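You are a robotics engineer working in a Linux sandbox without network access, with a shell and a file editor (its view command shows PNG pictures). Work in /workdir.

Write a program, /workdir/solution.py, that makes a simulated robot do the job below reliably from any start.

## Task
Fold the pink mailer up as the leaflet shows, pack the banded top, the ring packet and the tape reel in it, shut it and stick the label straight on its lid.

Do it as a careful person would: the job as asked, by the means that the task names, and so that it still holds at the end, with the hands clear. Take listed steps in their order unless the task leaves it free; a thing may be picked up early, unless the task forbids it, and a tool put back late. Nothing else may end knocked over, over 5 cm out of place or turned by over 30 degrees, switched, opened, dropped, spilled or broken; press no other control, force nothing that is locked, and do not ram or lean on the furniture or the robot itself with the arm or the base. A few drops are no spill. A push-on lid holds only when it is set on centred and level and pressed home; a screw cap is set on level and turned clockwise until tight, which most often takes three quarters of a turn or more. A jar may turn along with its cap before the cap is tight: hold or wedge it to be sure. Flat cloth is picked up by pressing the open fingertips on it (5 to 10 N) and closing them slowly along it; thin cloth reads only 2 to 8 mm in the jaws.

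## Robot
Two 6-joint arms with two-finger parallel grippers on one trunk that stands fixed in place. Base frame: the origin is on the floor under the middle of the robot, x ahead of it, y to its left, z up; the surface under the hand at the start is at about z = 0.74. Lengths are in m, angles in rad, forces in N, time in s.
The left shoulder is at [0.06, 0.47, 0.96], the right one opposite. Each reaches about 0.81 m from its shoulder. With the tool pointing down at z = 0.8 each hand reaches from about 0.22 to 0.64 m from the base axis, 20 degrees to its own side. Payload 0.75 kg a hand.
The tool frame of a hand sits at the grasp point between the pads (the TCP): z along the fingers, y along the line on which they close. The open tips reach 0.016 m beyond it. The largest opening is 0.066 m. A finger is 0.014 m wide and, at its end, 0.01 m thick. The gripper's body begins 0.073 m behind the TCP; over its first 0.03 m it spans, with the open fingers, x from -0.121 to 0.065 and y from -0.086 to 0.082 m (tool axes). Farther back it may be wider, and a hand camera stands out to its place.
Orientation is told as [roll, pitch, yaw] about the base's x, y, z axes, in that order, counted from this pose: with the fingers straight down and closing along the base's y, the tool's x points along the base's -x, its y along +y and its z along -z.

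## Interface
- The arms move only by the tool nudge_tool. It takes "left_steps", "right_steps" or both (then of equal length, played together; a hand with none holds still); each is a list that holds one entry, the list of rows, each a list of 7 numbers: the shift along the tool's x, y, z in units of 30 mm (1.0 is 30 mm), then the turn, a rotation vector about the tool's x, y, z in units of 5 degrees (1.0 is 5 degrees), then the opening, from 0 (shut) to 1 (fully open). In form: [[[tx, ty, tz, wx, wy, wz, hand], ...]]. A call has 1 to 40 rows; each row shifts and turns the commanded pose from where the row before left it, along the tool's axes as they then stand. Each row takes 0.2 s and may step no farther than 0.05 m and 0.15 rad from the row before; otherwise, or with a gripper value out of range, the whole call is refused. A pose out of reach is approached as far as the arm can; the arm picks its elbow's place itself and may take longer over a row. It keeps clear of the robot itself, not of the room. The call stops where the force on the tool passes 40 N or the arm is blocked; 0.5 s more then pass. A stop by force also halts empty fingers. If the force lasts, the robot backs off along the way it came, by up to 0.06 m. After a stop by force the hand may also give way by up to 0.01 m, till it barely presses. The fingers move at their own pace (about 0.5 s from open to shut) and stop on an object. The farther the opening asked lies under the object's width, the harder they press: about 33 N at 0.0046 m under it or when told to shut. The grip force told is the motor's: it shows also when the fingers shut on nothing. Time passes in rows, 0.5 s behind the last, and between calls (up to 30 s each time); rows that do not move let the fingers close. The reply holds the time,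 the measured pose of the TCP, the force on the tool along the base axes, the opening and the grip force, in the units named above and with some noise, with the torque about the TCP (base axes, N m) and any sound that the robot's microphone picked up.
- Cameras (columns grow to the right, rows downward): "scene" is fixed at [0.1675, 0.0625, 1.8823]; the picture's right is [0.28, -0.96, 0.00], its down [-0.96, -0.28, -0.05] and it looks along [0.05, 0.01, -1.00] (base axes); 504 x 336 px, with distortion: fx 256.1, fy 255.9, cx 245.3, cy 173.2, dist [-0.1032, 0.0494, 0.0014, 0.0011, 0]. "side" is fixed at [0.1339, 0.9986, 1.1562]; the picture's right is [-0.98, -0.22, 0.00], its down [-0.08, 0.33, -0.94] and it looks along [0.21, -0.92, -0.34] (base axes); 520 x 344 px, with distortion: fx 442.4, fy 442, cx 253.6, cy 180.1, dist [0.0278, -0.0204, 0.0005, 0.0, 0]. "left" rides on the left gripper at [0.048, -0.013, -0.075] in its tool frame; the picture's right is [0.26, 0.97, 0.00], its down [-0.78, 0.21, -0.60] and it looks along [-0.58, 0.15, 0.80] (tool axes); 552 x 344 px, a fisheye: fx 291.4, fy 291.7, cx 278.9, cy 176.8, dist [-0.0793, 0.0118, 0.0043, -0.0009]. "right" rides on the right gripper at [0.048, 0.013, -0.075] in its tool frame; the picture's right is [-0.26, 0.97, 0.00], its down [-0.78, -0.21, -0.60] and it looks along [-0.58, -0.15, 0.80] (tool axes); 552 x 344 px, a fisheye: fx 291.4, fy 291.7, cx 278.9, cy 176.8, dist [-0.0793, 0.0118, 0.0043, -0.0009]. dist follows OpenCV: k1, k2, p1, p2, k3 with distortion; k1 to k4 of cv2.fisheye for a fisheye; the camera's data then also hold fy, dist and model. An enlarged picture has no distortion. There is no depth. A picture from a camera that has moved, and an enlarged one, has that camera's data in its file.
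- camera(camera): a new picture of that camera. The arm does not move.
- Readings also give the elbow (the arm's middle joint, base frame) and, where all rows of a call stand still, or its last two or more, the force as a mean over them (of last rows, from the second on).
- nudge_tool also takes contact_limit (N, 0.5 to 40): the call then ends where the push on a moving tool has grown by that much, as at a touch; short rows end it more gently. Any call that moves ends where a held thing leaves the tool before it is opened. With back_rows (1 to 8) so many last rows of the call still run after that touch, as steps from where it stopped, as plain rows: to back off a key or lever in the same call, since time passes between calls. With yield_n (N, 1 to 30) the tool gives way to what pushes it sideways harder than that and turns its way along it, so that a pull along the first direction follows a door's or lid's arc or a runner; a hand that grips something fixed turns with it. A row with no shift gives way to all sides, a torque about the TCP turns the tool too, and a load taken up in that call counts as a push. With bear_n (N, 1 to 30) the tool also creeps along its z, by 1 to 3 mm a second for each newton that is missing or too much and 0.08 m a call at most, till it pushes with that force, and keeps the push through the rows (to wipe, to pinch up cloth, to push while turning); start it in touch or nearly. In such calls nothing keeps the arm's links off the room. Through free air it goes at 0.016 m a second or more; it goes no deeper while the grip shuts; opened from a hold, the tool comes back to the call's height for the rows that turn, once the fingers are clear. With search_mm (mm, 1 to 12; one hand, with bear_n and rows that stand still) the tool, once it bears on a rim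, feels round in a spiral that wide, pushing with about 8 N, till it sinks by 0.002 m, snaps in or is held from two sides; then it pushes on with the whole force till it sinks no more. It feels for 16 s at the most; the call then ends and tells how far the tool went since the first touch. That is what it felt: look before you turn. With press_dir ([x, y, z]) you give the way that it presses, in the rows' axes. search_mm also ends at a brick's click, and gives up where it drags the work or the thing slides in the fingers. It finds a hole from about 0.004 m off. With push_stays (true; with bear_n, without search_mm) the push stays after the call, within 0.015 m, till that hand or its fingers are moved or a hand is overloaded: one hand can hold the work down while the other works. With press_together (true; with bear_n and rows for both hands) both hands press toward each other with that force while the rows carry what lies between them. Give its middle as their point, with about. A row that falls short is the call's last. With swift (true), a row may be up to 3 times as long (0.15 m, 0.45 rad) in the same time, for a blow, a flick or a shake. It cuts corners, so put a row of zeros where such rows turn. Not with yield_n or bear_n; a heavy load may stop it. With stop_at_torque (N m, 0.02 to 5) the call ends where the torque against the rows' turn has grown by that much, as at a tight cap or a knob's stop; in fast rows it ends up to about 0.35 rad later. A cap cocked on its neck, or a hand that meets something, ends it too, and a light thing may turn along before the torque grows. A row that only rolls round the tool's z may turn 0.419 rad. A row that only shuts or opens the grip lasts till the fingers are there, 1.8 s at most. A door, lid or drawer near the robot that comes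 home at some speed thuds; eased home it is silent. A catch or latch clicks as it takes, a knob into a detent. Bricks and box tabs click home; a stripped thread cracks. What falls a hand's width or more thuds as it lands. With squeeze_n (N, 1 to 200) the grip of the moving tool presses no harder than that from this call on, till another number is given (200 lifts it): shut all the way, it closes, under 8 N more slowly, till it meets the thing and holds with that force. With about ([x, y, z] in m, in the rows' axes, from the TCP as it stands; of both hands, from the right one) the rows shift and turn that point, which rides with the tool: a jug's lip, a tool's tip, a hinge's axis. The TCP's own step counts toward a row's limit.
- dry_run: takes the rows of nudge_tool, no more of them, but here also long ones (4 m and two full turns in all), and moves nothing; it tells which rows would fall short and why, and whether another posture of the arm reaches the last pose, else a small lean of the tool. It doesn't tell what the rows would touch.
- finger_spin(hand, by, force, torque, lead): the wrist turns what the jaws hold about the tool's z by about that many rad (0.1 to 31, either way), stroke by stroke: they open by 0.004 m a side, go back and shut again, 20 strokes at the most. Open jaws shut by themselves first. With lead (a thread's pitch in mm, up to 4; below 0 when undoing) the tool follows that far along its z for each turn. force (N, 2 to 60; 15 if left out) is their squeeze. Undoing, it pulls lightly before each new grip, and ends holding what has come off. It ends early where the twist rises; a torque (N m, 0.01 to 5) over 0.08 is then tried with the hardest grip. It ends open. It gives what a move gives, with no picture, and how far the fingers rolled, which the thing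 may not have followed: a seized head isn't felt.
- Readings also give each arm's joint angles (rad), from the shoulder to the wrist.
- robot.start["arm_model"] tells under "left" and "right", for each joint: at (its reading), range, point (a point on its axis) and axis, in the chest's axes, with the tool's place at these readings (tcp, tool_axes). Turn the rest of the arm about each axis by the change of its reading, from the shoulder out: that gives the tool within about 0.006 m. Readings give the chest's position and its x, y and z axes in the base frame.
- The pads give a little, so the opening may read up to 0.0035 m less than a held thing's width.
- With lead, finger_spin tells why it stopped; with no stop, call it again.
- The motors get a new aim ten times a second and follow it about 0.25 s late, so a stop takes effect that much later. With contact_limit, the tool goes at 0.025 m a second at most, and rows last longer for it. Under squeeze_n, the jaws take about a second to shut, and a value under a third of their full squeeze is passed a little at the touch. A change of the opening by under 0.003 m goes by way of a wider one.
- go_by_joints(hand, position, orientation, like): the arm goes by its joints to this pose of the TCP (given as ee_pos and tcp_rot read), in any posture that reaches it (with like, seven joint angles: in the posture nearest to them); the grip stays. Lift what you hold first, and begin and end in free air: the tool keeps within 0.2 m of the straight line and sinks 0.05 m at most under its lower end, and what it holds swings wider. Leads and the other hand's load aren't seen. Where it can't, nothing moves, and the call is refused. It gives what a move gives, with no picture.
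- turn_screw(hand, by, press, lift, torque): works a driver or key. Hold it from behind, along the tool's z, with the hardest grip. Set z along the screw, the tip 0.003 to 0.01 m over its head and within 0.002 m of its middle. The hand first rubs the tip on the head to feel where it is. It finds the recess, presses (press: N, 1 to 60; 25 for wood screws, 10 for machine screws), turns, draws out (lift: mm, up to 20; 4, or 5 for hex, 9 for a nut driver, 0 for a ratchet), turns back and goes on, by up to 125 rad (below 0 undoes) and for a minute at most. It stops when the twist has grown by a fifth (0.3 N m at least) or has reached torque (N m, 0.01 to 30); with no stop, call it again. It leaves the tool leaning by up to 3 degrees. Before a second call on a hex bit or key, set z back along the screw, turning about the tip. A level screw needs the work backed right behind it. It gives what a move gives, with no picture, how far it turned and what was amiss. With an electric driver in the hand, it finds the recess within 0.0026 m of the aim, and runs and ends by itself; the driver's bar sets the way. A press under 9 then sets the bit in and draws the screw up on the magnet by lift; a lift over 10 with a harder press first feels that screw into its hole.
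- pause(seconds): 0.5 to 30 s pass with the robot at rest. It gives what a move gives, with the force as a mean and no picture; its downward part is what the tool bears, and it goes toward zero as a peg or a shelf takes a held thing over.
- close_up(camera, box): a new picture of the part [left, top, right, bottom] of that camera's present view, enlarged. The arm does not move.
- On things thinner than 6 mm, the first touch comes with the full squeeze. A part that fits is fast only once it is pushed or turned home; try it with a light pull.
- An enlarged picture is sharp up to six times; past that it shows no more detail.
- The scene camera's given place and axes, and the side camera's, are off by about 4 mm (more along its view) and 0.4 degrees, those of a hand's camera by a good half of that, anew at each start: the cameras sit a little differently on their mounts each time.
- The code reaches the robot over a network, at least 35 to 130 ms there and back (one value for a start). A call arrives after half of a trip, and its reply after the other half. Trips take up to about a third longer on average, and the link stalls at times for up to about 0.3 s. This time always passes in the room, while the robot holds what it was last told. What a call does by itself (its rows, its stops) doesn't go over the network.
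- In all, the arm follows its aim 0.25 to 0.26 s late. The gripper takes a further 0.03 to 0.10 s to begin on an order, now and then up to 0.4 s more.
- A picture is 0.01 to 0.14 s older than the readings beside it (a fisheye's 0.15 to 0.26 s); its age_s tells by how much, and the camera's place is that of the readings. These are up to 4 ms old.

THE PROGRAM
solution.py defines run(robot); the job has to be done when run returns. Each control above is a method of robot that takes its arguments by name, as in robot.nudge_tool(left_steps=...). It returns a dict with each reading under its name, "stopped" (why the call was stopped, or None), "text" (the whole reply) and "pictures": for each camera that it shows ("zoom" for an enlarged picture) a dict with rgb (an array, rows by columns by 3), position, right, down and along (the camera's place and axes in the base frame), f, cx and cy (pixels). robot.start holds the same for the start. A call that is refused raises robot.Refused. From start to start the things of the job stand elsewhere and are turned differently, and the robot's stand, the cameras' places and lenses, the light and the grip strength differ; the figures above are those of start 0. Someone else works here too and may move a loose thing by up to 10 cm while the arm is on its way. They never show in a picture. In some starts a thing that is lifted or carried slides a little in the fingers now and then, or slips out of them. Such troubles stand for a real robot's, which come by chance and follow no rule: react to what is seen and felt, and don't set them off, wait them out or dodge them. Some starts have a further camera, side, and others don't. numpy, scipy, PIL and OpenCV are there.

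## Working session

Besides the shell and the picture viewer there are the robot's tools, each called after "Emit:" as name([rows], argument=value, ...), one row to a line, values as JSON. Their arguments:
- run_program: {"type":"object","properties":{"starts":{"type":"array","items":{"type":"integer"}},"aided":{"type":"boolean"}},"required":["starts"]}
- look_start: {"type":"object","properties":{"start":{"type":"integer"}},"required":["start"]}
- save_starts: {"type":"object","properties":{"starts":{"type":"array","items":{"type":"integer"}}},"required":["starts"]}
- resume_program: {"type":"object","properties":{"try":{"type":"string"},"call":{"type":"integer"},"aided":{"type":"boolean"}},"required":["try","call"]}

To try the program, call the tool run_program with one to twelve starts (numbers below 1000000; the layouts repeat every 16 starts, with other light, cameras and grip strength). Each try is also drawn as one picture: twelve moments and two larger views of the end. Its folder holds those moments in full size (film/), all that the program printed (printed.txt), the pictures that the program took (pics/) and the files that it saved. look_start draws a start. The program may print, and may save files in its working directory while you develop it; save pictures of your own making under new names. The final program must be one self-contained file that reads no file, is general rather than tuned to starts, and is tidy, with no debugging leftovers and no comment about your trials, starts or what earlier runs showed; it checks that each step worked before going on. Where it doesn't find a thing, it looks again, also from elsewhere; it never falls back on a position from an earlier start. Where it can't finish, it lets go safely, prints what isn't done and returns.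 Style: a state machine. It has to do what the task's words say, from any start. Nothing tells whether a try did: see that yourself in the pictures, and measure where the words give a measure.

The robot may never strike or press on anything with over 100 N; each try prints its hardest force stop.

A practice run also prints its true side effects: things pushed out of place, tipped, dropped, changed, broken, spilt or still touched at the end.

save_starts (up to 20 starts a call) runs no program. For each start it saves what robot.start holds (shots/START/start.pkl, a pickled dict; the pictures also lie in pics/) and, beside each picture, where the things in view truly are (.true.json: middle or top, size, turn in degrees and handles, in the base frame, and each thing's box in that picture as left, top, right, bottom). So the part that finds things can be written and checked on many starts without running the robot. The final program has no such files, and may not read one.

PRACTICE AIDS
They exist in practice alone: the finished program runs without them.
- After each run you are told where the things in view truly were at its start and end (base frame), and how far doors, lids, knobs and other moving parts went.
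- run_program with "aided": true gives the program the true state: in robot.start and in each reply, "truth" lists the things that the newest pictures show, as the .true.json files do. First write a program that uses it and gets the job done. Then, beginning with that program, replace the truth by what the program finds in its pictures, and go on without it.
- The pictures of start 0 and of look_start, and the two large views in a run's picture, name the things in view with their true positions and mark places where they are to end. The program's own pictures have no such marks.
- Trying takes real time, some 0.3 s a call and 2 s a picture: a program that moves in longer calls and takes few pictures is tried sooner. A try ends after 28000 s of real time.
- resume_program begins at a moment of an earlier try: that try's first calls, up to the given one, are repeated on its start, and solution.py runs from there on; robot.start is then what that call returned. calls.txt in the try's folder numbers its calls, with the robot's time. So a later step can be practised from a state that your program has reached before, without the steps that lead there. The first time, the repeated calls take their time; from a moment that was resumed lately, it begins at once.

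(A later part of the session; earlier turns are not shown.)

```bash
cd /workdir && sed -n 381,740p src/c_work.py
```

```text
        def touch(a):
            return against(R, {wall: a}, [panel], uv)

        before, after = touch(self.folds[wall]) + 12 * away, touch(86) + 14 * away
        aside = vec(20, 0, 50) if wall == "front" else vec(85, 10, 20)
        self.fly(hand, before + aside + [40, 0, 60], R)
        self.go(hand, dict(p=before + aside, R=R, grip=0), dict(p=before), free=True)
        self.go(hand, dict(p=touch(95), speed=0.04), dict(rows=3))
        self.go(hand, dict(p=after, speed=0.04), dict(p=after + aside), dict(p=after + aside + [40, 0, 60], speed=0.12), free=True)
        self.folds[wall] = 86

    # -- the ears and the side walls

    def push_ear(self, hand, wall, angle=116):
        """Push an ear in with the shut fingers, low down, so that its wall stays as it stands."""
        ear = "right %s ear" % wall

        def push(a, force=0):
            R, folds = tool(np.interp(a, [0, 80], [10, -20]) if wall == "back" else -20, 50, 10), {**self.folds, ear: a}
            return dict(p=against(R, folds, [ear], (113, 62 if wall == "back" else -62)), R=R, grip=0, speed=0.06,
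                        force=force * panel_frames(folds)[ear][0][:, 2])

        entry = push(0)
        aside = entry["p"] + [0, 12 if wall == "back" else -12, 0]
        if self.tip(hand)[2] > 150:
            self.fly(hand, aside + [60, 0, 70], entry["R"])
        self.go(hand, dict(entry, p=aside + [35, 0, 35], speed=0.1), dict(entry, p=aside), free=True)
        self.go(hand, *[push(a, np.interp(a, [0, 40], [0, 5])) for a in np.linspace(0, angle, 9)], dict(rows=5))
        self.go(hand, push(60), dict(p=push(60)["p"] + [45, 0, 25]), free=True)
        self.folds["%s %s ear" % (hand, wall)] = 60

    def spread_ears(self, hand):
        """Push in between two folded ears and spread the fingers, so that the ears stay in by themselves."""
        self.go(hand, dict(p=vec(150, -10, 70), R=tool(-12, 52), grip=0.62), dict(p=vec(122, 0, 22)), free=True)
        self.go(hand, dict(p=vec(52, 3, 18), force=-4 * EX, speed=0.05))
        entered = np.linalg.norm(self.miss(hand)) < 15
        if entered:
            self.go(hand, dict(grip=0.88, rows=4), dict(rows=8))
            self.folds.update({hand + " front ear": 88, hand + " back ear": 88})
        self.go(hand, dict(grip=0.05, force=0 * EZ, rows=10), dict(p=vec(115, 0, 24), speed=0.04), dict(p=vec(170, -20, 100)), free=True)
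        require(entered, "the %s ears are not folded in" % hand)

    def stand_flap(self, hand):
        """Stand the pinched side flap upright, which leaves it standing half way."""
        def held(outer, top):
            folds = {"right outer": outer, "right top": top / 2, "right inner": top / 2}
            return dict(p=self.point("right inner", FLAP_GRIP, folds), R=pad_tool(0, 90 - outer - top), speed=0.06)

        self.go(hand, *[held(*x) for x in np.linspace((10, 52), (88, 4), 8)[1:]], dict(rows=5))
        self.go(hand, *[held(*x) for x in np.linspace((88, 4), (48, 22), 4)[1:]], dict(grip=0.5))
        self.go(hand, dict(p=self.tip(hand) + [25, 0, 45]), free=True)
        self.folds.update({hand + " outer": 45, hand + " top": 8, hand + " inner": 8})

    def die(self, u, w, lean, grip, spin=0, **rest):
        """The hand over a side wall, with the end of its outer pad at u and w; `spin` turns it about the inner pad."""
        R = pad_tool(0, lean, -4, 90)
        inner = vec(u, -16, w) - 66 * grip * R[:, 1] * np.sign(R[0, 1])
        R = R @ rot_z(np.radians(spin))
        return dict(p=inner + 33 * grip * R[:, 1] * np.sign(R[0, 1]), R=R, grip=grip, **{"speed": 0.05, **rest})

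    def fly_die(self, hand, *pose):
        way = self.die(*pose)
        self.fly(hand, way["p"], way["R"], CAMERA_AHEAD)

    def roll_flap(self, hand):
        """Push a side flap up and roll its inner wall over with one finger, while the other backs its outer wall,
        then press the two together and slide the tab into its slot."""
        die, clicks = self.die, self.body.clicks
        self.fly_die(hand, 280, 190, 33, 1, 55)
        self.go(hand, die(265, 120, 33, 1, 55, speed=0.1), die(255, 56, 33, 1, 55, speed=0.1), free=True)
        self.folds.update({hand + " top": 45, hand + " inner": 65})
        self.go(hand, die(135, 54, 33, 1, 28), die(92, 42, 25, 0.9, 10), die(85, 36, 0, 0.7), die(85, 20, 0, 0.58), free=True)
        self.go(hand, die(85, 22, 0, 0.35, rows=3), die(84.5, 25, 0, 0.14, rows=3), dict(grip=0), dict(rows=2), squeeze_n=200)
        self.go(hand, dict(rows=3), die(82, 20, 0, 0, force=-15 * EZ, rows=6), dict(rows=3), squeeze_n=6)
        self.go(hand, dict(force=0 * EZ), die(85, 22, 0, 0.35), squeeze_n=200)
        self.go(hand, dict(grip=0.5), die(96, 100, 0, 0.5, speed=0.08), free=True)
        if self.body.clicks == clicks:
            self.go(hand, die(75, 92, 0, 0), die(75, 77, 0, 0, speed=0.03), dict(force=-21 * EZ), dict(rows=10))
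            self.go(hand, dict(force=0 * EZ), die(75, 100, 0, 0), die(96, 130, 0, 0.5), free=True)

    def carry(self, hand, goal):
        """Take the mailer by a rolled side wall and slide it to a place."""
        self.fly_die(hand, 96, 170, 0, 0.5)
        self.go(hand, self.die(96, 100, 0, 0.5, speed=0.1), self.die(96, 45, 0, 0.5), free=True)
        self.go(hand, dict(grip=0), dict(rows=2))
        path = [Place(*x) for x in np.linspace(self.place.x, goal.x, 5)[1:]]
        self.place = goal
        self.go(hand, *[self.die(80, 46, 0, 0, place=place) for place in path], dict(grip=0.5), dict(rows=2),
                self.die(96, 100, 0, 0.5), free=True)

    # -- the goods

    def table_views(self):
        """Pictures of the table, first its left side, with the left arm out of the way; each with its corners."""
        self.body.jump("left", vec(0.16, 0.62, 1.05), rot_z(0.9) @ DOWN)
        for low, high in (((0.19, 0.14), (0.62, 0.72)), ((0.19, -0.35), (0.62, 0.3))):
            yield self.body.from_above(corners(low, high, TABLE), 0), low, high
        for y in (0.55, 0.35, 0.15, -0.05):
            yield self.overlook("left", 0.38, y), (0.19, y - 0.16), (0.62, y + 0.16)

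    def search_good(self, name):
        for view, low, high in self.table_views():
            spot = find_good(view, name, low, high, TABLE + 0.014)
            if spot is not None:
                return spot
        raise Trouble("the %s was not found" % name)

    def grasp_turns(self, name, spot, posture):
        """The turns and postures of the left hand over a thing: first those clear of the room and near to a posture."""
        arm, p = self.arms["left"], vec(*spot[:2], TABLE + 0.004)
        room = np.r_[BASE_EDGE, rim_points(self.place, self.folds, self.body.scene.t)]
        options = []
        for yaw in spot[2] + np.radians(np.arange(0, 360, 15 if name == "tape reel" else 180)):
            R = rot_z(yaw) @ DOWN
            q = arm.solve(p, R, posture)
            if q is not None and abs(q[5]) < 2.85:
                options.append((abs(q[5] - posture[5]) + max(0, 45 - body_clearance(p, R, room)) / 6, yaw, q))
        return [option[1:] for option in sorted(options, key=lambda option: option[0])]

    def hover(self, name, spot, posture):
        """Bring the left hand's camera straight over a thing, and give the hand's turn."""
        for yaw, q in self.grasp_turns(name, spot, posture):
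            R = rot_z(yaw) @ DOWN @ rot_y(np.radians(20))
            with suppress(Refusal):
                self.body.jump("left", vec(*spot[:2], TABLE + 0.2) - R @ vec(0.048, 0, -0.091), R, q)
                return yaw
        raise Trouble("the %s is out of reach" % name)

    def pick(self, name, spot, posture):
        """Look at a thing from above with the hand's camera, and again just before gripping it, and lift it."""
        def sighting(view):
            return find_good(view, name, spot[:2] - 0.09, spot[:2] + 0.09, TABLE + 0.02, MM)

        body, grip = self.body, min(1, (GOODS[name][1] + 13) / 66)
        yaw = self.hover(name, spot, posture)
        view = body.picture("left")
        seen = sighting(view)
        require(seen is not None and np.linalg.norm(seen[:2] - spot[:2]) < 0.02, "the %s is not where it was" % name)
        R = rot_z(yaw if name == "tape reel" else yaw + wrap(seen[2] - yaw, np.pi)) @ DOWN
        fingers = [seen[:2] + side * (33 * grip + 4) * MM * R[:2, 1] for side in (1, -1)]
        p = vec(*seen[:2], TABLE + 0.003 + BOARD * any(on_board(view, finger) for finger in fingers))
        body.move({"left": [Way(p + 0.07 * EZ, R, grip), Way(p + 0.028 * EZ, speed=0.05)]}, free=True)
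        body.settle("left")
        body.move({"left": [Way(rows=2)]})
        again = sighting(body.picture("left"))
        require(again is None or np.linalg.norm(again[:2] - seen[:2]) < 0.015, "the %s has been moved" % name)
        body.move({"left": [Way(p, speed=0.04)]})
        require(body.error("left")[2] < 0.008, "the fingers did not get round the %s" % name)
        body.move({"left": [Way(grip=0, rows=4), Way(rows=2)]}, squeeze_n=200)
        self.check_held(name)
        self.carried["left"] = p, R, 0.005
        body.move({"left": [Way(vec(*p[:2], CARRY_HEIGHT))]}, holding=True)
        self.check_held(name)

    def check_held(self, name):
        require(abs(self.arms["left"].width / MM - GOODS[name][1]) < 8, "the %s is not in the hand" % name)

    def move_aside(self, name, spots, plan, least_y):
        spot = spots.pop(name)
        goal = free_spot(plan, name, spot, spots, least_y)
        self.pick(name, spot, PLAIN)
        self.body.move({"left": [Way(goal + 0.1 * EZ), Way(goal + 0.02 * EZ), Way(goal + 0.002 * EZ, speed=0.03)]}, holding=True)
        del self.carried["left"]
        self.body.move({"left": [Way(grip=1, rows=3), Way(rows=2), Way(goal + 0.12 * EZ)]}, free=True)

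    def lay_in(self, name, spot):
        """Pick one of the goods up and lay it in the mailer, on top of those before it."""
        p, R, near = {"banded top": (vec(0, 9, 42), pad_tool(-90, 20, 0, 90), PLAIN),
                      "ring packet": (vec(0, 6, 25), pad_tool(0, 0, -12, 90), CAMERA_AHEAD),
                      "tape reel": (vec(0, 6, 41), pad_tool(0, 0, -12, 90), CAMERA_AHEAD)}[name]
        arm, over = self.arms["left"], p - (125 - p[2]) * R[:, 2]
        beside = self.way("left", vec(200, -40, 145), R, speed=0.1)
        posture = arm.reach(beside.p, beside.R, near)
        self.pick(name, spot, posture)
        half_way = Way((arm.pose(arm.aim)[0] + beside.p) / 2, arm.pose((arm.aim + posture) / 2)[1], speed=0.1)
        self.body.move({"left": [half_way, beside, self.way("left", over)]}, holding=True)
        self.body.settle("left")
        self.go("left", dict(p=p, speed=0.05), holding=True)
        self.check_held(name)
        require(np.linalg.norm(self.miss("left")) < 10, "the %s did not go into the mailer" % name)
        del self.carried["left"]
        self.go("left", dict(grip=(arm.width + 0.009) / 0.066, rows=3), dict(rows=2), dict(p=over, speed=0.06), free=True)
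        middle, top = self.place.origin[:2], TABLE + 0.02 + 0.016 * list(GOODS).index(name)
        inside = find_good(self.body.picture("left"), name, middle - (0.06, 0.1), middle + (0.06, 0.1), top, MM)
        self.body.move({"left": [beside]}, free=True)
        require(inside is not None, "the %s does not show in the mailer" % name)

    # -- shutting the lid

    def beside(self, panel, u, v, d, rise, folds, **rest):
        """The hand coming from the side, `rise` degrees off level, closing across a panel, `d` mm before its point (u, v)."""
        R, t = panel_frames({**self.folds, **folds})[panel]
        return dict(p=R @ vec(u, v, CARD / 2 + d) + t, R=R @ turn(-np.pi / 2 * EX) @ tool(0, 90 - rise), **rest)

    def roll_tuck(self, hand):
        """Take the tuck flap from the side and roll it over."""
        def at(lid, tuck, u=55, **rest):
            return self.beside("tuck", u, 255, 0, 4, {"lid": lid, "tuck": tuck}, speed=0.06, **rest)

        lid, tuck = self.folds.get("lid", 0), self.folds.get("tuck", 0)
        self.fly(hand, at(lid, tuck, 170)["p"] + 20 * EZ, at(lid, tuck)["R"], SIDE_ON)
        self.go(hand, at(lid, tuck, 150, grip=0.6), at(lid, tuck, 90), free=True)
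        self.body.settle(hand)
        self.go(hand, at(lid, tuck), dict(grip=0.12, rows=3), dict(grip=0), dict(rows=2), squeeze_n=12)
        self.check_pinch(hand)
        self.go(hand, *[at(lid + (24 - lid) * t ** 0.7, tuck + (102 - tuck) * t) for t in np.linspace(0, 1, 9)[1:]])
        self.go(hand, at(16, 78), at(8, 54), dict(grip=0.5, rows=3), at(8, 54, 175), free=True, squeeze_n=200)
        self.folds.update(lid=8, tuck=54)

    def pinch_wing(self, hand):
        """Sweep a wing in with the front finger till the rear one is behind the lid, and pinch it flat."""
        def at(u, s, d, grip=0.55, speed=0.05, **rest):
            return self.beside("lid", u, 122.2 + s, d, 30, {}, grip=grip, speed=speed, **rest)

        self.fly(hand, at(190, 90, -38)["p"], at(190, 90, -38)["R"], SIDE_ON)
        self.go(hand, at(190, 90, -38), at(116, 52, -38), free=True)
        self.body.settle(hand)
        self.go(hand, at(116, 52, -28), at(110, 53, -7), at(97, 55, 7), at(79, 57, 12), at(60, 56, 10), at(54, 56, 8, 0.35),
                at(54, 56, 3, 0.13, rows=4), dict(rows=18), squeeze_n=200)
        self.go(hand, at(56, 56, 10), at(115, 62, 10), at(190, 100, 10, speed=0.1), free=True)
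        self.folds[hand + " wing"] = 88

    def astride(self, lid, tuck=None, grip=1, lean=10):
        """The hand over the ridge between lid and tuck flap: its front fingertip on the flap, its rear one on the lid.
        Wide open, only the front one touches; with no angle for the flap, only the rear one."""
        R = pad_tool(-90, lean, 25, 90)
        frames = panel_frames({"back": 90, "lid": lid, "tuck": tuck or 0})
        front = -R[:, 1] * np.sign(R[1, 1])

        def touch(panel, finger):
            axes, shift = frames[panel]
            ends = [finger * (33 * grip + y) * front + x * R[:, 0] for x in (-7, 7) for y in (0, 10)]
            return axes[:, 2], axes[:, 2] @ shift - max(ends @ axes[:, 2])

        def along(panel, finger, v):
            axes, shift = frames[panel]
            return axes[:, 1], v + axes[:, 1] @ (shift - finger * 33 * grip * front)

        if tuck is None:
            conditions, force = [touch("lid", -1), along("lid", -1, 172)], -8 * EZ
        else:
            conditions, force = [touch("tuck", 1), along("tuck", 1, 263) if grip == 1 else touch("lid", -1)], 0 * EZ
        return dict(p=np.linalg.solve(*zip((EX, -45), *conditions)), R=R, grip=grip, force=force, speed=0.04)

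    def tuck_in(self, hand):
        """Steer the tuck flap in behind the front wall while the other hand backs the box, and press the lid down."""
        stop, R = other(hand), tool(25, 60)
        behind = against(R, {"back": 87}, ["back"], (55, 79))
        self.fly(stop, behind + [100, 10, 70], R)
        self.go(stop, dict(p=behind + [50, 12, 15], R=R, grip=0), dict(p=behind + [0, 8, 0]), free=True)
        self.body.settle(stop)
        self.go(stop, dict(p=behind, speed=0.02))
        lid = self.folds["lid"] + self.folds["back"] - 90
        first = self.astride(lid, self.folds["tuck"])
        first["p"][1] += 73 * cosd(self.folds["back"])
        self.fly(hand, first["p"] + [30, 0, 45], first["R"])
        self.go(hand, dict(first, p=first["p"] + 12 * EZ), free=True)
        self.body.settle(hand)
        rolling = [(a + share * max(0, lid - 3), tuck) for a, tuck, share in ((3, 68, 1), (7, 82, 0.9), (12, 96, 0.4), (16, 104, 0))]
        self.go(hand, first, *[self.astride(*angles) for angles in rolling],
                *[self.astride(a, tuck, 0.72) for a, tuck in ((22, 108), (30, 110), (42, 110), (54, 110), (64, 109))])
        self.go(hand, *[self.astride(a, lean=lean) for a, lean in ((72, -5), (82, -20), (94, -20))], dict(rows=10))
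        self.go(hand, dict(force=0 * EZ), dict(p=self.tip(hand) + [20, 0, 60]), dict(p=vec(120, -36, 170), speed=0.12), free=True)
        self.go(stop, dict(p=behind + [10, 7, 0]), dict(p=behind + [100, 10, 70]), free=True)
        self.folds.update(lid=95, tuck=82)

    def press_lid(self, hand):
        """Press the lid home near its front edge."""
        def at(lid):
            return dict(p=against(R, {"back": 83, "lid": lid}, ["lid"], (0, 198)), R=R, grip=0, speed=0.04)

        R, lid = tool(-30, 15), min(self.folds["lid"], 90)
        self.fly(hand, at(lid)["p"] + [20, 0, 70], R)
        self.go(hand, dict(at(lid), p=at(lid)["p"] + 12 * EZ), free=True)
        self.body.settle(hand)
        self.go(hand, *[at(a) for a in np.linspace(lid, 97, 5)], dict(force=-6 * EZ), dict(rows=15))
        self.go(hand, dict(force=0 * EZ), dict(p=at(97)["p"] + [20, 0, 70], speed=0.06), free=True)
        self.folds.update(lid=97, tuck=82)

    # -- the label

    def search_label(self):
        """Look for the label on its feeder, first with the right arm out of the way, then with that hand's camera."""
        self.body.jump("right", vec(0.16, -0.62, 1.05), rot_z(-0.9) @ DOWN)
        for low, high in (((0.19, -0.62), (0.52, -0.15)), ((0.17, -0.8), (0.66, 0.1))):
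            label = find_label(self.body.from_above(corners(low, high, FEEDER_TOP), 0), low, high)
            if label:
                return label
        for y in (-0.5, -0.3):
            label = find_label(self.overlook("right", 0.35, y), (0.19, y - 0.16), (0.55, y + 0.16))
            if label:
                return label
        raise Trouble("the label was not found")

    def peel(self, label):
        """Look at the label with the hand's camera, pinch the corner that overhangs the feeder, and lift it off."""
        over = self.way("right", vec(20, -45, 160), tool(0, 20, 90), place=label)
        self.body.jump("right", over.p, over.R)
        self.go("right", dict(grip=1, rows=3))
        seen = find_label(self.body.picture("right"), label.x[:2] - 0.09, label.x[:2] + 0.09, MM,
                          np.degrees(label.x[2]) + vec(-6, 0, 6))
        require(seen, "the label is not where it was")
        R, p = tool(0, 60, 90), vec(*LABEL_PINCH, 75)
        entry = self.way("right", p - 60 * R[:, 2] + [0, -15, 15], R, place=seen)
        self.body.jump("right", entry.p, entry.R, SIDE_ON)
        self.go("right", dict(p=p + [35, -8, 4], R=R, grip=0.3, place=seen), free=True)
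        self.body.settle("right")
        self.go("right", dict(p=p, speed=0.03, place=seen), dict(grip=0, rows=3), dict(rows=3),
                dict(p=p + [0, -2, 45], speed=0.03, place=seen), dict(p=p + [0, 0, 85], place=seen), squeeze_n=200)
        self.carried["right"] = seen.at(p + 20 * EZ), seen.R @ R, -1

    def label_goal(self):
        return self.point("lid", (20, 169.7), self.folds) + CARD / 2 * EZ

    def see_label(self, centre, slope):
        """How far a label over the lid is from a point, and its turn."""
        view = self.body.from_above(self.place.at(centre + corners((-60, -60), (60, 60), 0)))
        found = fit_label(view, self.place, centre, slope)
        require(found is not None, "the label does not show over the lid")
        return found

    def lay_label(self):
        """Line the held label up over the lid by eye, tack it with the other hand, and let go."""
        goal = vec(*self.label_goal()[:2], 76)
        R, p = tool(0, 75, 90), goal + [LABEL_PINCH[0] - 4, LABEL_PINCH[1], 14]
        self.go("right", dict(p=p + [120, 0, 65], R=R, speed=0.1), dict(p=p + 16 * EZ), free=True)
        for _ in range(4):
            self.body.settle("right", within=MM)
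            miss = self.see_label(goal + [1, 0, self.tip("right")[2] - 84], vec(0.38, -0.06)) + [0, 0, LABEL_DROOP]
            back = rot_z(-miss[2])
            p, R = goal + back @ (vec(*self.tip("right")[:2], p[2]) - goal - [miss[0], miss[1], 0]), back @ R
            if np.abs(miss / [3, 1.2, 0.015]).max() < 1:
                break
            self.go("right", dict(p=p + 16 * EZ, R=R, speed=0.03), free=True)
        self.go("right", dict(p=p, R=R, speed=0.02))
        del self.carried["right"]
        tack = goal * [-1, 1, 1] + [19, 0, 4]
        self.fly("left", tack + [60, 0, 80], tool(0, 30))
        self.go("left", dict(p=tack + 12 * EZ, R=tool(0, 30), grip=0.7), free=True)
        self.body.settle("left")
        self.go("left", dict(p=tack, speed=0.02), dict(force=-6 * EZ), dict(rows=3))
        self.go("right", dict(p=p + 4 * EZ, grip=0.15, rows=3), dict(rows=2), dict(p=p + [30, 0, 4], speed=0.02),
                dict(p=p + [90, 0, 40]), free=True)
        self.go("left", dict(force=0 * EZ), dict(p=tack + [10, 0, 50]), free=True)

    def dab(self, middle):
        """Press the label down all over with the shut fingertips."""
        R, ways = tool(0, 5), []
        for k, u in enumerate((22, 7, -7, -22)):
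            for v in vec(-32, -11, 11, 32) * (-1) ** k:
                p = middle * [-1, 1, 1] + [u, v, 0]
                ways += [dict(p=p + 9 * EZ, R=R, grip=0), dict(p=p, speed=0.04), dict(force=-6 * EZ), dict(rows=2),
                         dict(p=p + 9 * EZ, force=0 * EZ)]
        self.fly("left", ways[0]["p"] + 60 * EZ, R)
        self.go("left", *ways, dict(p=ways[-1]["p"] + 60 * EZ), free=True)
```

```bash
cd /workdir && cat src/b_move.py
```

```text
# ---------------------------------------------------------------- moving and looking

# Postures, as joint angles to stay near.
PLAIN = vec(1, 0.5, 1.5, 0, 1, 0)
CAMERA_AHEAD = vec(1, 0.5, 1.5, 0, 1, -2.5)
SIDE_ON = vec(0.5, 0.8, 1.6, -1.6, -0.9, 1.5)


def tool(azimuth, tilt, spin=0):
    """Tool axes in the mailer's frame, for a right hand. The hand leans by `tilt` degrees toward `azimuth`
    (0 is right, -90 the front); with no spin the fingers close level and the camera is underneath."""
    return rot_z(np.radians(azimuth)) @ rot_y(np.radians(tilt)) @ np.diag([1.0, -1, -1]) @ rot_z(np.radians(spin))


def pad_tool(facing, out, side=0, camera=-90):
    """Tool axes with the fingers closing along the azimuth `facing`. The hand leans that way by `out` degrees, and by
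    `side` degrees toward its camera, which stands `camera` degrees round from there."""
    return rot_z(np.radians(facing)) @ rot_y(np.radians(out)) @ tool(camera, side)


def pad_corner(R, grip, outward):
    """From the middle of the hand: the lower corner of the outer finger's pad, with the height of the lowest point."""
    y = R[:, 1] * np.sign(R[:, 1] @ outward)
    corner = 33 * grip * y - 7 * R[:, 0] * np.sign(R[2, 0].round(6))
    return corner + EZ * min(0, 10 * y[2])


def finger_shape(fingers):
    """Points on the edges of the fingers named by 1 and -1 (mm, in the tool's axes, from the inner edge of the end)."""
    z = np.arange(0, 90, 2.0)
    wide, thick = np.minimum(28, 7 + z * 0.32), np.clip(0.45 * z, 10, 26)
    return np.concatenate([np.c_[sx * x, sy * y, -z] for sx in (1, -1) for sy in fingers
                           for x, y in ((wide, 0 * z), (7 + 0 * z, thick), ((wide + 7) / 2, thick / 2))])


def against(R, folds, panels, uv, finger=0, grip=0.0, face=-1):
    """Where the hand is when a finger (0 for both, shut) touches, over `uv`, the outer face of some panels that lie
    in one plane. With face=1 it is the inner face."""
    axes, shift = panel_frames(folds)[panels[0]]
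    points = finger_shape([finger] if finger else [1, -1]) @ R.T @ axes + vec(*uv, 0)
    outlines = [np.array(PANELS[name][3], np.float32) for name in panels]
    over = [any(cv2.pointPolygonTest(o, (u, v), False) >= 0 for o in outlines) for u, v, _ in points]
    height = CARD * (face > 0) - face * (face * points[over, 2]).min()
    return axes @ vec(*uv, height) + shift - R[:, 1] * 33 * grip * finger


class Way:
    """A waypoint of the fingertips in the base frame. What is left out stays as it was."""

    def __init__(self, p=None, R=None, grip=None, force=None, speed=0.08, rows=1):
        self.p, self.R, self.grip, self.force, self.speed, self.rows = p, R, grip, force, speed, rows


class Body:
    """Both arms and the cameras."""

    def __init__(self, robot):
        self.robot = robot
        self.arms = {h: Arm(h, robot.start) for h in HANDS}
        self.scene = View(robot.start["pictures"]["scene"])
        self.scene.camera, self.scene_error = "scene", np.zeros(6)
        self.clicks = 0

    def call(self, name, **arguments):
        try:
            reply = getattr(self.robot, name)(**arguments)
        except self.robot.Refused as refusal:
            raise Refusal(str(refusal))
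        self.clicks += len(re.findall(r"heard:.*click", reply["text"]))
        if "left_joint angles" in reply:
            for arm in self.arms.values():
                arm.read(reply)
        return reply

    def halted(self):
        for arm in self.arms.values():
            arm.halted()

    def by_joints(self, hand, p, R, like):
        """Go through free air by the joints. This also ties the commanded pose to a known one."""
        arm = self.arms[hand]
        q = arm.reach(p, R, like)
        command = q - arm.offset - arm.trail(q, 0)
        tcp, axes = arm.chain(command, arm.TO_TCP)[:2]
        reply = self.call("go_by_joints", hand=hand, position=tcp.tolist(), like=np.insert(command, 2, 0).tolist(),
                          orientation=Rotation.from_matrix(axes @ DOWN).as_euler("xyz").tolist())
        if reply["stopped"]:
            self.halted()
            raise Trouble(reply["stopped"])
        arm.command, arm.aim, arm.force, arm.bias, arm.travel = command, arm.q, np.zeros(3), np.zeros(6), np.zeros(6)
        arm.lean = np.clip((q - arm.q) / (arm.trail(q, 0) - arm.trail(q, 1)), -1, 1)

    def jump(self, hand, p, R, like=PLAIN):
        """Go through free air; where there is no direct way, by way of a pose above the goal."""
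        self.arms[hand].reach(p, R, like)
        try:
            self.by_joints(hand, p, R, like)
        except Refusal:
            with suppress(Refusal):
                self.by_joints(hand, vec(0.33, -0.36 * SIGN[hand], 1.05), DOWN, PLAIN)
            with suppress(Refusal):
                self.by_joints(hand, vec(p[0], p[1], max(p[2], 1.0)), R, like)
            self.by_joints(hand, p, R, like)

    def leg(self, arm, state, way):
        """A function giving (p, R, grip, force) part of the way to a waypoint, and how many rows it needs."""
        q, grip0, force0 = state
        p0, R0 = arm.pose(q)
        p1, R1 = p0 if way.p is None else way.p, R0 if way.R is None else way.R
        grip1, force1 = grip0 if way.grip is None else way.grip, force0 if way.force is None else way.force
        twist = turn_of(R0.T @ R1)
        rows = max(way.rows, np.linalg.norm(p1 - p0) / (0.2 * way.speed), np.linalg.norm(twist) / 0.09,
                   np.linalg.norm(force1 - force0) / 4)
        notches = max(1, int(abs(grip1 - grip0) / 0.065))
        return (lambda t: (p0 + (p1 - p0) * t, R0 @ turn(twist * t),
                           grip1 + (grip0 - grip1) * np.floor((1 - t) * notches + 0.49) / notches,
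                           force0 + (force1 - force0) * t)), int(np.ceil(rows - 1e-6))

    def plan(self, ways):
        """Joint angles, grips and forces, row by row, for lists of waypoints that the hands pass together."""
        state = {h: (self.arms[h].aim, self.arms[h].grip, self.arms[h].force) for h in ways}
        steps = {h: [] for h in ways}
        for i in range(max(map(len, ways.values()))):
            legs = {h: self.leg(self.arms[h], state[h], w[i] if i < len(w) else Way()) for h, w in ways.items()}
            n = max(rows for _, rows in legs.values())
            for rows in (n, 2 * n, 4 * n):
                paths = {h: self.joint_path(self.arms[h], state[h][0], part, rows) for h, (part, _) in legs.items()}
                if all(paths.values()):
                    break
            else:
                raise Trouble("a hand cannot follow its path")
            for h, path in paths.items():
                steps[h] += path
                state[h] = path[-1]
        return steps

    @staticmethod
    def joint_path(arm, q, part, rows):
        path = []
        for t in np.arange(1, rows + 1) / rows:
            p, R, grip, force = part(t)
            before, q = q, arm.solve(p, R, q)
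            if q is None or np.abs(q - before).max() > 0.2:
                return None
            path.append((q, grip, force))
        return path

    def move(self, ways, free=False, holding=False, **options):
        """Pass the waypoints. `free` says that the hands end touching nothing, `holding` that they carry a thing."""
        steps = self.plan(ways)
        for h in steps:
            self.arms[h].travel = np.zeros(6)
            if free:
                self.arms[h].bias = np.zeros(6)
        first, stops, length = 0, 0, max(map(len, steps.values()))
        while first < length:
            rows = {h + "_steps": [[self.arms[h].row_to(*s) for s in steps[h][first:first + 40]]] for h in steps}
            try:
                stopped = self.call("nudge_tool", **rows, **options)["stopped"]
            except Refusal as refusal:
                stopped = str(refusal)
            if not stopped:
                first += 40
                continue
            still = {arm: (arm.aim, arm.force, arm.lean, arm.bias) for h, arm in self.arms.items() if h not in ways}
            self.halted()
            # Card that only leant on a finger counts as a held thing too: go on, and let the other hand press again.
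            row, stops = re.search(r"in row (\d+)", stopped), stops + 1
            require(row and "held thing left" in stopped and not holding and stops < 10, stopped)
            first += max(0, int(row.group(1)) - 1)
            for arm, state in still.items():
                arm.aim, arm.force, arm.lean, arm.bias = state
                steps[arm.hand] = [(arm.aim, arm.grip, arm.force)] * length
        for h in ways if free else ():
            self.arms[h].learn()

    def error(self, hand):
        """How far the fingertips are from where they were sent."""
        arm = self.arms[hand]
        return arm.pose()[0] - arm.pose(arm.aim)[0]

    def settle(self, *hands, within=1.5 * MM):
        """Work off what friction has left of the last move. Only for hands that touch nothing."""
        for _ in range(3):
            off = [h for h in hands if np.linalg.norm(self.error(h)) > within]
            if not off:
                return
            rows = {}
            for h in off:
                arm = self.arms[h]
                goal, miss = arm.aim, arm.q - arm.aim
                sliding = (miss * arm.lean < 0) & (np.abs(arm.lean) > 0.9)
                arm.bias += 0.5 * miss * sliding
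                arm.aim = goal + miss * (np.abs(miss) > 0.0008)
                rows[h + "_steps"] = [[arm.row_to(goal, arm.grip, arm.force)]]
            self.call("nudge_tool", **rows)

    def picture(self, camera, box=None):
        if box is None:
            view = View(self.call("camera", camera=camera)["pictures"][camera])
        else:
            view = View(self.call("close_up", camera=camera, box=[int(round(x)) for x in box])["pictures"]["zoom"])
        view.camera = camera
        view.reading = self.arms[camera].reading if camera in self.arms else None
        self.correct(view)
        view.hide([hull for hand, arm in self.arms.items() if hand != camera for hull in arm.hulls()])
        return view

    def correct(self, view):
        """Put the camera of a view where it truly was."""
        R, t = view.told
        if view.camera in self.arms:
            arm = self.arms[view.camera]
            view.R, view.t = hand_camera(arm, view, arm.offset, arm.mount)
        elif view.camera == "scene":
            view.R, view.t = turn(self.scene_error[:3]) @ R, t + self.scene_error[3:]

    def from_above(self, points, margin=0.02):
        """An enlarged scene picture that holds these points."""
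        q = self.scene.project(points)
        pad = margin * self.scene.data["f"] / np.linalg.norm(np.mean(points, 0) - self.scene.t)
        h, w = self.scene.light.shape
        low, high = np.maximum(q.min(0) - pad, 0), np.minimum(q.max(0) + pad, [w, h])
        return self.picture("scene", [*low, *high])


def hand_camera(arm, view, offset, mount):
    p0, R0 = arm.pose(view.reading)
    p1, R1 = arm.pose(view.reading + offset)
    return R1 @ turn(mount[:3]) @ R0.T @ view.told[0], p1 + R1 @ (R0.T @ (view.told[1] - p0) + mount[3:])


def find_blank(view):
    """The place of the flat blank, by laying its shape over the pink of a picture in all turns."""
    cell = 0.004
    xs, ys = np.arange(-0.1, 0.85, cell), np.arange(-0.6, 0.6, cell)
    q = view.project(np.stack(np.meshgrid(xs, ys, [TABLE + CARD * MM], indexing="ij"), -1)[:, :, 0])
    score = (view.sample(view.evidence, q) * view.inside(q)).astype(np.float32)
    half = np.array([p for line in BLANK_HALF for p in line])
    shape = np.r_[half, half[::-1] * [-1, 1]]
    best = (-np.inf,)
    for yaw in np.radians(np.arange(-70, 71, 2)):
        pattern = np.zeros((161, 161), np.float32)
        corners = np.c_[shape, np.zeros(len(shape))] @ rot_z(yaw - np.pi / 2).T * MM / cell + 80
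        cv2.fillPoly(pattern, [np.round(corners[:, 1::-1]).astype(np.int32)], 1)
        fit = cv2.filter2D(score, -1, pattern, borderType=cv2.BORDER_CONSTANT) / pattern.sum()
        i, j = np.unravel_index(fit.argmax(), fit.shape)
        best = max(best, (fit[i, j], xs[i], ys[j], yaw))
    return fit_blank(view, Place(*best[1:])) if best[0] > 0.5 else None


def fit_blank(view, place, reaches=(10, 5, 3)):
    P, N = blank_outline()
    for reach in reaches:
        seen, edge, normal = view.match_outline(place.at(P), N @ place.R.T, reach)
        if seen.sum() < 60:
            return None
        fit = least_squares(lambda x: ((view.project(Place(*x).at(P[seen])) - edge) * normal).sum(1), place.x,
                            loss="cauchy", f_scale=reach / 8, x_scale=0.01)
        place = Place(*fit.x)
    return place


def locate_camera(view, place):
    """Move a view's camera to where the flat blank says it is; gives the weight matrix of that pose, or None."""
    P, N = blank_outline()
    P, N = place.at(P), N @ place.R.T
    for reach in (36, 24, 14, 8, 5, 4):
        seen, edge, normal = view.match_outline(P, N, reach)
        if seen.sum() < 40:
            return None

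        def misfit(x):
            q = view.project(P[seen], turn(x[:3]) @ view.R, view.t + x[3:])
            return np.r_[((q - edge) * normal).sum(1), x[:3] * 3, x[3:] * 30]

        fit = least_squares(misfit, np.zeros(6), loss="soft_l1" if reach > 10 else "cauchy", f_scale=reach / 10,
                            x_scale=0.01)
        view.R, view.t = turn(fit.x[:3]) @ view.R, view.t + fit.x[3:]
    if (np.abs(fit.fun[:-6]) < 0.5).sum() < max(90, 0.75 * seen.sum()):
        return None
    spread = np.linalg.inv(fit.jac.T @ fit.jac) * 0.36 + np.diag([0.001 ** 2] * 3 + [0.0003 ** 2] * 3)
    return np.linalg.cholesky(np.linalg.inv(spread)).T


def calibrate_arms(body, place, views):
    """Fit the joints' offsets, the cameras' mounts and the blank's place to located hand pictures."""
    def misfit(x):
        true, out = Place(*(place.x + x[24:])), []
        spin = true.R @ place.R.T
        for view, weight in views:
            own = x[:12] if view.camera == "left" else x[12:24]
            R, t = hand_camera(body.arms[view.camera], view, own[:6], own[6:])
            out += list(weight @ np.r_[turn_of(spin @ view.R @ R.T), true.at(place.local(view.t)) - t])
        return np.r_[out, x / np.r_[np.tile([0.015, 0.006, 0.008, 0.04, 0.04, 0.04] + [0.003] * 6, 2), [0.01] * 3]]

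    while True:
        require(all(sum(view.camera == hand for view, _ in views) > 2 for hand in HANDS), "the hands' cameras did not see the blank")
        fit = least_squares(misfit, np.zeros(27), loss="soft_l1", x_scale=0.01)
        errors = np.sqrt(np.mean(fit.fun[:-27].reshape(-1, 6) ** 2, 1))
        if errors.max() < 2.5:
            break
        views.pop(errors.argmax())
    for arm, own in zip(body.arms.values(), (fit.x[:12], fit.x[12:24])):
        arm.aim = arm.aim + own[:6] - arm.offset
        arm.offset, arm.mount = own[:6], own[6:]
    return Place(*(place.x + fit.x[24:]))


def calibrate_scene(body, place, view):
    """Fit the scene camera's pose to a picture of the blank at a known place."""
    P, N = blank_outline()
    P, N = place.at(P), N @ place.R.T
    for reach in (14, 6, 3):
        seen, edge, normal = view.match_outline(P, N, reach)

        def misfit(x):
            q = view.project(P[seen], turn(x[:3]) @ view.told[0], view.told[1] + x[3:])
            return np.r_[((q - edge) * normal).sum(1), x / 0.005]

        body.scene_error = least_squares(misfit, body.scene_error, loss="soft_l1", f_scale=0.5, x_scale=0.01).x
        body.correct(view)
    body.correct(body.scene)


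def body_clearance(p, R, points):
    """How far (mm) some points are from the gripper's rail, camera and bracket."""
    local = (points - p) @ R / MM
    return min(np.linalg.norm(np.maximum(0, np.maximum(low - local, local - high)), axis=1).min()
               for low, high in Arm.PARTS[:3])


BASE_EDGE = np.array([(x, y, 0.833) for x in (0.10, 0.12, 0.14, 0.16, 0.18) for y in np.arange(-0.7, 0.7, 0.02)])
```

Emit:
run_program(starts=[60,61,62,63,64,65,66,67,68,69,70,71], aided=true)

```text
start 60: the program ran to its end; ended at 750 s after 370 calls; force stops 1, the hardest at 46 N; side effects: none; picture: runs/101_start60/film.png
truly, at the start (base frame, m): pink mailer middle [0.313, -0.024, 0.741], turned -114.0 degrees; banded top middle [0.413, 0.353, 0.757], turned -89.0 degrees; pink mailer inside top [0.317, -0.026, 0.743], turned -114.0 degrees; ring packet middle [0.278, 0.512, 0.748], turned 108.0 degrees; tape reel middle [0.267, 0.335, 0.757], turned -93.0 degrees; label middle [0.274, -0.325, 0.815], turned -90.0 degrees; pink mailer back wall middle [0.392, -0.06, 0.741], turned to -0.0 degrees (shut 90.0, open 0.0); pink mailer left back ear middle [0.432, 0.034, 0.741], turned to 0.0 degrees (shut 90.0, open 0.0); pink mailer left outer wall middle [0.363, 0.085, 0.741], turned to -0.0 degrees (shut 90.0, open 0.0); pink mailer front wall middle [0.236, 0.011, 0.741], turned to -0.0 degrees (shut 90.0, open 0.0); pink mailer left wall top middle [0.379, 0.121, 0.741], turned to 0.0 degrees (shut 90.0, open 0.0); pink mailer left front ear middle [0.279, 0.103, 0.741], turned to -0.0 degrees (shut 90.0, open 0.0); pink mailer lid middle [0.468, -0.094, 0.741], turned to -0.0 degrees (shut 90.0, open 0.0); pink mailer right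 back ear middle [0.348, -0.151, 0.741], turned to 0.0 degrees (shut 90.0, open 0.0); pink mailer left lid wing middle [0.507, -0.004, 0.741], turned to 0.0 degrees (shut 90.0, open 0.0); pink mailer left inner wall middle [0.395, 0.157, 0.741], turned to 0.0 degrees (shut 90.0, open 0.0)
truly, at the end (base frame, m): pink mailer middle [0.452, -0.009, 0.741], turned -96.0 degrees; banded top middle [0.413, 0.353, 0.757], turned -89.0 degrees; pink mailer inside top [0.456, -0.009, 0.743], turned -96.0 degrees; ring packet middle [0.278, 0.512, 0.748], turned 108.0 degrees; tape reel middle [0.267, 0.335, 0.757], turned -93.0 degrees; label middle [0.274, -0.325, 0.815], turned -90.0 degrees; label feeder middle [0.315, -0.325, 0.777], turned -90.0 degrees; small green board middle [0.343, 0.356, 0.744], turned -93.0 degrees; skirt on a hanger middle [0.498, -0.725, 1.092], turned -178.0 degrees; pink mailer right inner wall middle [0.43, -0.206, 0.742], turned to -0.1 degrees (shut 90.0, open 0.0); pink mailer right lid wing middle [0.506, -0.114, 0.86], turned to -0.4 degrees (shut 90.0, open 0.0); pink mailer right wall top middle [0.434, -0.168, 0.742], turned to 1.1 degrees (shut 90.0, open 0.0); pink mailer left wall top middle [0.466, 0.121, 0.8], turned to 41.3 degrees (shut 90.0, open 0.0); pink mailer left inner wall middle [0.462, 0.089, 0.82], turned to 63.0 degrees (shut 90.0, open 0.0); pink mailer right front ear middle [0.41, -0.087, 0.779], turned to 82.7 degrees (shut 90.0, open 0.0); pink mailer right outer wall middle [0.438, -0.128, 0.741], turned to -0.0 degrees (shut 90.0, open 0.0)
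truly, parts that move: pink mailer back wall turns from 90 (shut) to 0 (open) degrees: -0 at the start, -0.6 to 92.9 on the way, 81.6 at the end; pink mailer left back ear turns from 90 (shut) to 0 (open) degrees: 0 at the start, -13.5 to 147.8 on the way, 83 at the end; pink mailer left outer wall turns from 90 (shut) to 0 (open) degrees: -0 at the start, -1.3 to 91.9 on the way, 86.2 at the end; pink mailer front wall turns from 90 (shut) to 0 (open) degrees: -0 at the start, -0 to 139.1 on the way, 82.3 at the end; pink mailer left wall top turns from 90 (shut) to 0 (open) degrees: 0 at the start, -3.9 to 79 on the way, 41.3 at the end; pink mailer left front ear turns from 90 (shut) to 0 (open) degrees: -0 at the start, -5.9 to 157.5 on the way, 88.5 at the end; pink mailer lid turns from 90 (shut) to 0 (open) degrees: -0 at the start, -0 to 9.8 on the way, 1.1 at the end; pink mailer right back ear turns from 90 (shut) to 0 (open) degrees: 0 at the start, -13.5 to 154.4 on the way, 76.9 at the end
Stopped: the left hand cannot reach a pose it needs. Not done: fold the mailer up; pack the banded top; pack the ring packet; pack the tape reel; shut the lid; stick the label on.

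start 61: the program ran to its end; ended at 973 s after 506 calls; force stops 0; side effects: none; picture: runs/101_start61/film.png
truly, at the start (base frame, m): pink mailer middle [0.296, -0.115, 0.741], turned -110.0 degrees; banded top middle [0.424, 0.33, 0.757], turned -87.0 degrees; pink mailer inside top [0.3, -0.117, 0.743], turned -110.0 degrees; ring packet middle [0.349, 0.351, 0.757], turned -99.0 degrees; tape reel middle [0.279, 0.307, 0.757], turned -91.0 degrees; label middle [0.275, -0.425, 0.815], turned -90.0 degrees; pink mailer left inner wall middle [0.363, 0.072, 0.741], turned to 0.0 degrees (shut 90.0, open 0.0); pink mailer front wall middle [0.216, -0.087, 0.741], turned to -0.0 degrees (shut 90.0, open 0.0); pink mailer left wall top middle [0.35, 0.035, 0.741], turned to 0.0 degrees (shut 90.0, open 0.0); pink mailer right front ear middle [0.183, -0.183, 0.741], turned to -0.0 degrees (shut 90.0, open 0.0); pink mailer right outer wall middle [0.256, -0.228, 0.741], turned to -0.0 degrees (shut 90.0, open 0.0); pink mailer back wall middle [0.377, -0.144, 0.741], turned to -0.0 degrees (shut 90.0, open 0.0); pink mailer left front ear middle [0.251, 0.009, 0.741], turned to -0.0 degrees (shut 90.0, open 0.0); pink mailer left outer wall middle [0.337, -0.002, 0.741], turned to -0.0 degrees (shut 90.0, open 0.0); pink mailer right back ear middle [0.341, -0.239, 0.741], turned to 0.0 degrees (shut 90.0, open 0.0); small green board middle [0.354, 0.331, 0.744], turned -91.0 degrees
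truly, at the end (base frame, m): pink mailer middle [0.356, 0.026, 0.741], turned -92.0 degrees; banded top middle [0.371, 0.025, 0.751], turned -92.0 degrees; pink mailer inside top [0.36, 0.026, 0.743], turned -92.0 degrees; ring packet middle [0.366, 0.023, 0.768], turned 179.0 degrees; tape reel middle [0.362, 0.026, 0.784], turned -108.0 degrees; label middle [0.275, -0.425, 0.815], turned -90.0 degrees; label feeder middle [0.315, -0.425, 0.777], turned -90.0 degrees; small green board middle [0.354, 0.331, 0.744], turned -91.0 degrees; pink mailer left wall top middle [0.359, 0.107, 0.814], turned to 92.8 degrees (shut 90.0, open 0.0); pink mailer left front ear middle [0.328, 0.108, 0.779], turned to 89.4 degrees (shut 90.0, open 0.0); pink mailer left outer wall middle [0.359, 0.11, 0.778], turned to 89.6 degrees (shut 90.0, open 0.0); pink mailer left inner wall middle [0.359, 0.103, 0.779], turned to 86.6 degrees (shut 90.0, open 0.0); pink mailer left lid wing middle [0.361, 0.097, 0.786], turned to 93.0 degrees (shut 90.0, open 0.0); pink mailer left back ear middle [0.386, 0.106, 0.776], turned to 89.4 degrees (shut 90.0, open 0.0); pink mailer right wall top middle [0.353, -0.054, 0.815], turned to 84.8 degrees (shut 90.0, open 0.0)
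truly, parts that move: pink mailer left inner wall turns from 90 (shut) to 0 (open) degrees: 0 at the start, 0 to 110.7 on the way, 86.6 at the end; pink mailer front wall turns from 90 (shut) to 0 (open) degrees: -0 at the start, -0 to 141.4 on the way, 83.9 at the end; pink mailer left wall top turns from 90 (shut) to 0 (open) degrees: 0 at the start, -1.3 to 93 on the way, 92.8 at the end; pink mailer right front ear turns from 90 (shut) to 0 (open) degrees: -0 at the start, -9.9 to 157.1 on the way, 89.4 at the end; pink mailer right outer wall turns from 90 (shut) to 0 (open) degrees: -0 at the start, -2.1 to 90.2 on the way, 89.6 at the end; pink mailer back wall turns from 90 (shut) to 0 (open) degrees: -0 at the start, -0.8 to 93 on the way, 91 at the end; pink mailer left front ear turns from 90 (shut) to 0 (open) degrees: -0 at the start, -9.9 to 161.7 on the way, 89.4 at the end; pink mailer left outer wall turns from 90 (shut) to 0 (open) degrees: -0 at the start, -2.2 to 90.3 on the way, 89.6 at the end
Stopped: the label is not where it was. Not done: stick the label on.

start 62: the program ran to its end; ended at 675 s after 336 calls; force stops 3, the hardest at 41 N; side effects: none; picture: runs/101_start62/film.png
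truly, at the start (base frame, m): pink mailer middle [0.318, 0.046, 0.741], turned -69.0 degrees; banded top middle [0.425, 0.42, 0.757], turned -86.0 degrees; pink mailer inside top [0.322, 0.048, 0.743], turned -69.0 degrees; ring packet middle [0.468, 0.588, 0.748], turned 168.0 degrees; tape reel middle [0.261, 0.298, 0.75], turned -71.0 degrees; label middle [0.324, -0.275, 0.815], turned -90.0 degrees; pink mailer front wall middle [0.239, 0.016, 0.741], turned to -0.0 degrees (shut 90.0, open 0.0); pink mailer right front ear middle [0.275, -0.078, 0.741], turned to -0.0 degrees (shut 90.0, open 0.0); pink mailer right outer wall middle [0.36, -0.066, 0.741], turned to -0.0 degrees (shut 90.0, open 0.0); pink mailer left front ear middle [0.204, 0.112, 0.741], turned to -0.0 degrees (shut 90.0, open 0.0); pink mailer back wall middle [0.399, 0.076, 0.741], turned to -0.0 degrees (shut 90.0, open 0.0); pink mailer right wall top middle [0.374, -0.104, 0.741], turned to 0.0 degrees (shut 90.0, open 0.0); pink mailer left outer wall middle [0.276, 0.159, 0.742], turned to 0.0 degrees (shut 90.0, open 0.0); pink mailer right back ear middle [0.433, -0.019, 0.741], turned to 0.0 degrees (shut 90.0, open 0.0); small green board middle [0.355, 0.42, 0.744], turned -90.0 degrees; pink mailer left back ear middle [0.361, 0.171, 0.741], turned to 0.0 degrees (shut 90.0, open 0.0)
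truly, at the end (base frame, m): pink mailer middle [0.512, 0.01, 0.742], turned -119.0 degrees; banded top middle [0.425, 0.42, 0.757], turned -86.0 degrees; pink mailer inside top [0.516, 0.008, 0.743], turned -119.0 degrees; ring packet middle [0.468, 0.588, 0.748], turned 168.0 degrees; tape reel middle [0.291, 0.395, 0.757], turned -72.0 degrees; label middle [0.323, -0.278, 0.815], turned -89.0 degrees; small green board middle [0.355, 0.42, 0.744], turned -90.0 degrees; label feeder middle [0.364, -0.277, 0.777], turned -89.0 degrees; skirt on a hanger middle [0.548, -0.675, 1.092], turned -178.0 degrees; pink mailer right inner wall middle [0.415, -0.164, 0.742], turned to -0.1 degrees (shut 90.0, open 0.0); pink mailer right lid wing middle [0.518, -0.106, 0.86], turned to -0.2 degrees (shut 90.0, open 0.0); blouse on a hanger middle [0.544, -0.753, 1.118], turned 178.0 degrees; pink mailer right wall top middle [0.434, -0.13, 0.742], turned to 1.0 degrees (shut 90.0, open 0.0)
truly, parts that move: pink mailer front wall turns from 90 (shut) to 0 (open) degrees: -0 at the start, -0 to 138.4 on the way, 82.6 at the end; pink mailer right front ear turns from 90 (shut) to 0 (open) degrees: -0 at the start, -4.8 to 157.3 on the way, 82.9 at the end; pink mailer right outer wall turns from 90 (shut) to 0 (open) degrees: -0 at the start, -2.6 to 7.6 on the way, -0 at the end; pink mailer left front ear turns from 90 (shut) to 0 (open) degrees: -0 at the start, -4.8 to 158.2 on the way, 90.7 at the end; pink mailer back wall turns from 90 (shut) to 0 (open) degrees: -0 at the start, -0.7 to 92.8 on the way, 83.9 at the end; pink mailer right wall top turns from 90 (shut) to 0 (open) degrees: 0 at the start, 0 to 3.6 on the way, 1 at the end; pink mailer left outer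 wall turns from 90 (shut) to 0 (open) degrees: 0 at the start, -0.1 to 89.9 on the way, 59 at the end; pink mailer right back ear turns from 90 (shut) to 0 (open) degrees: 0 at the start, -13 to 152.8 on the way, 67.7 at the end
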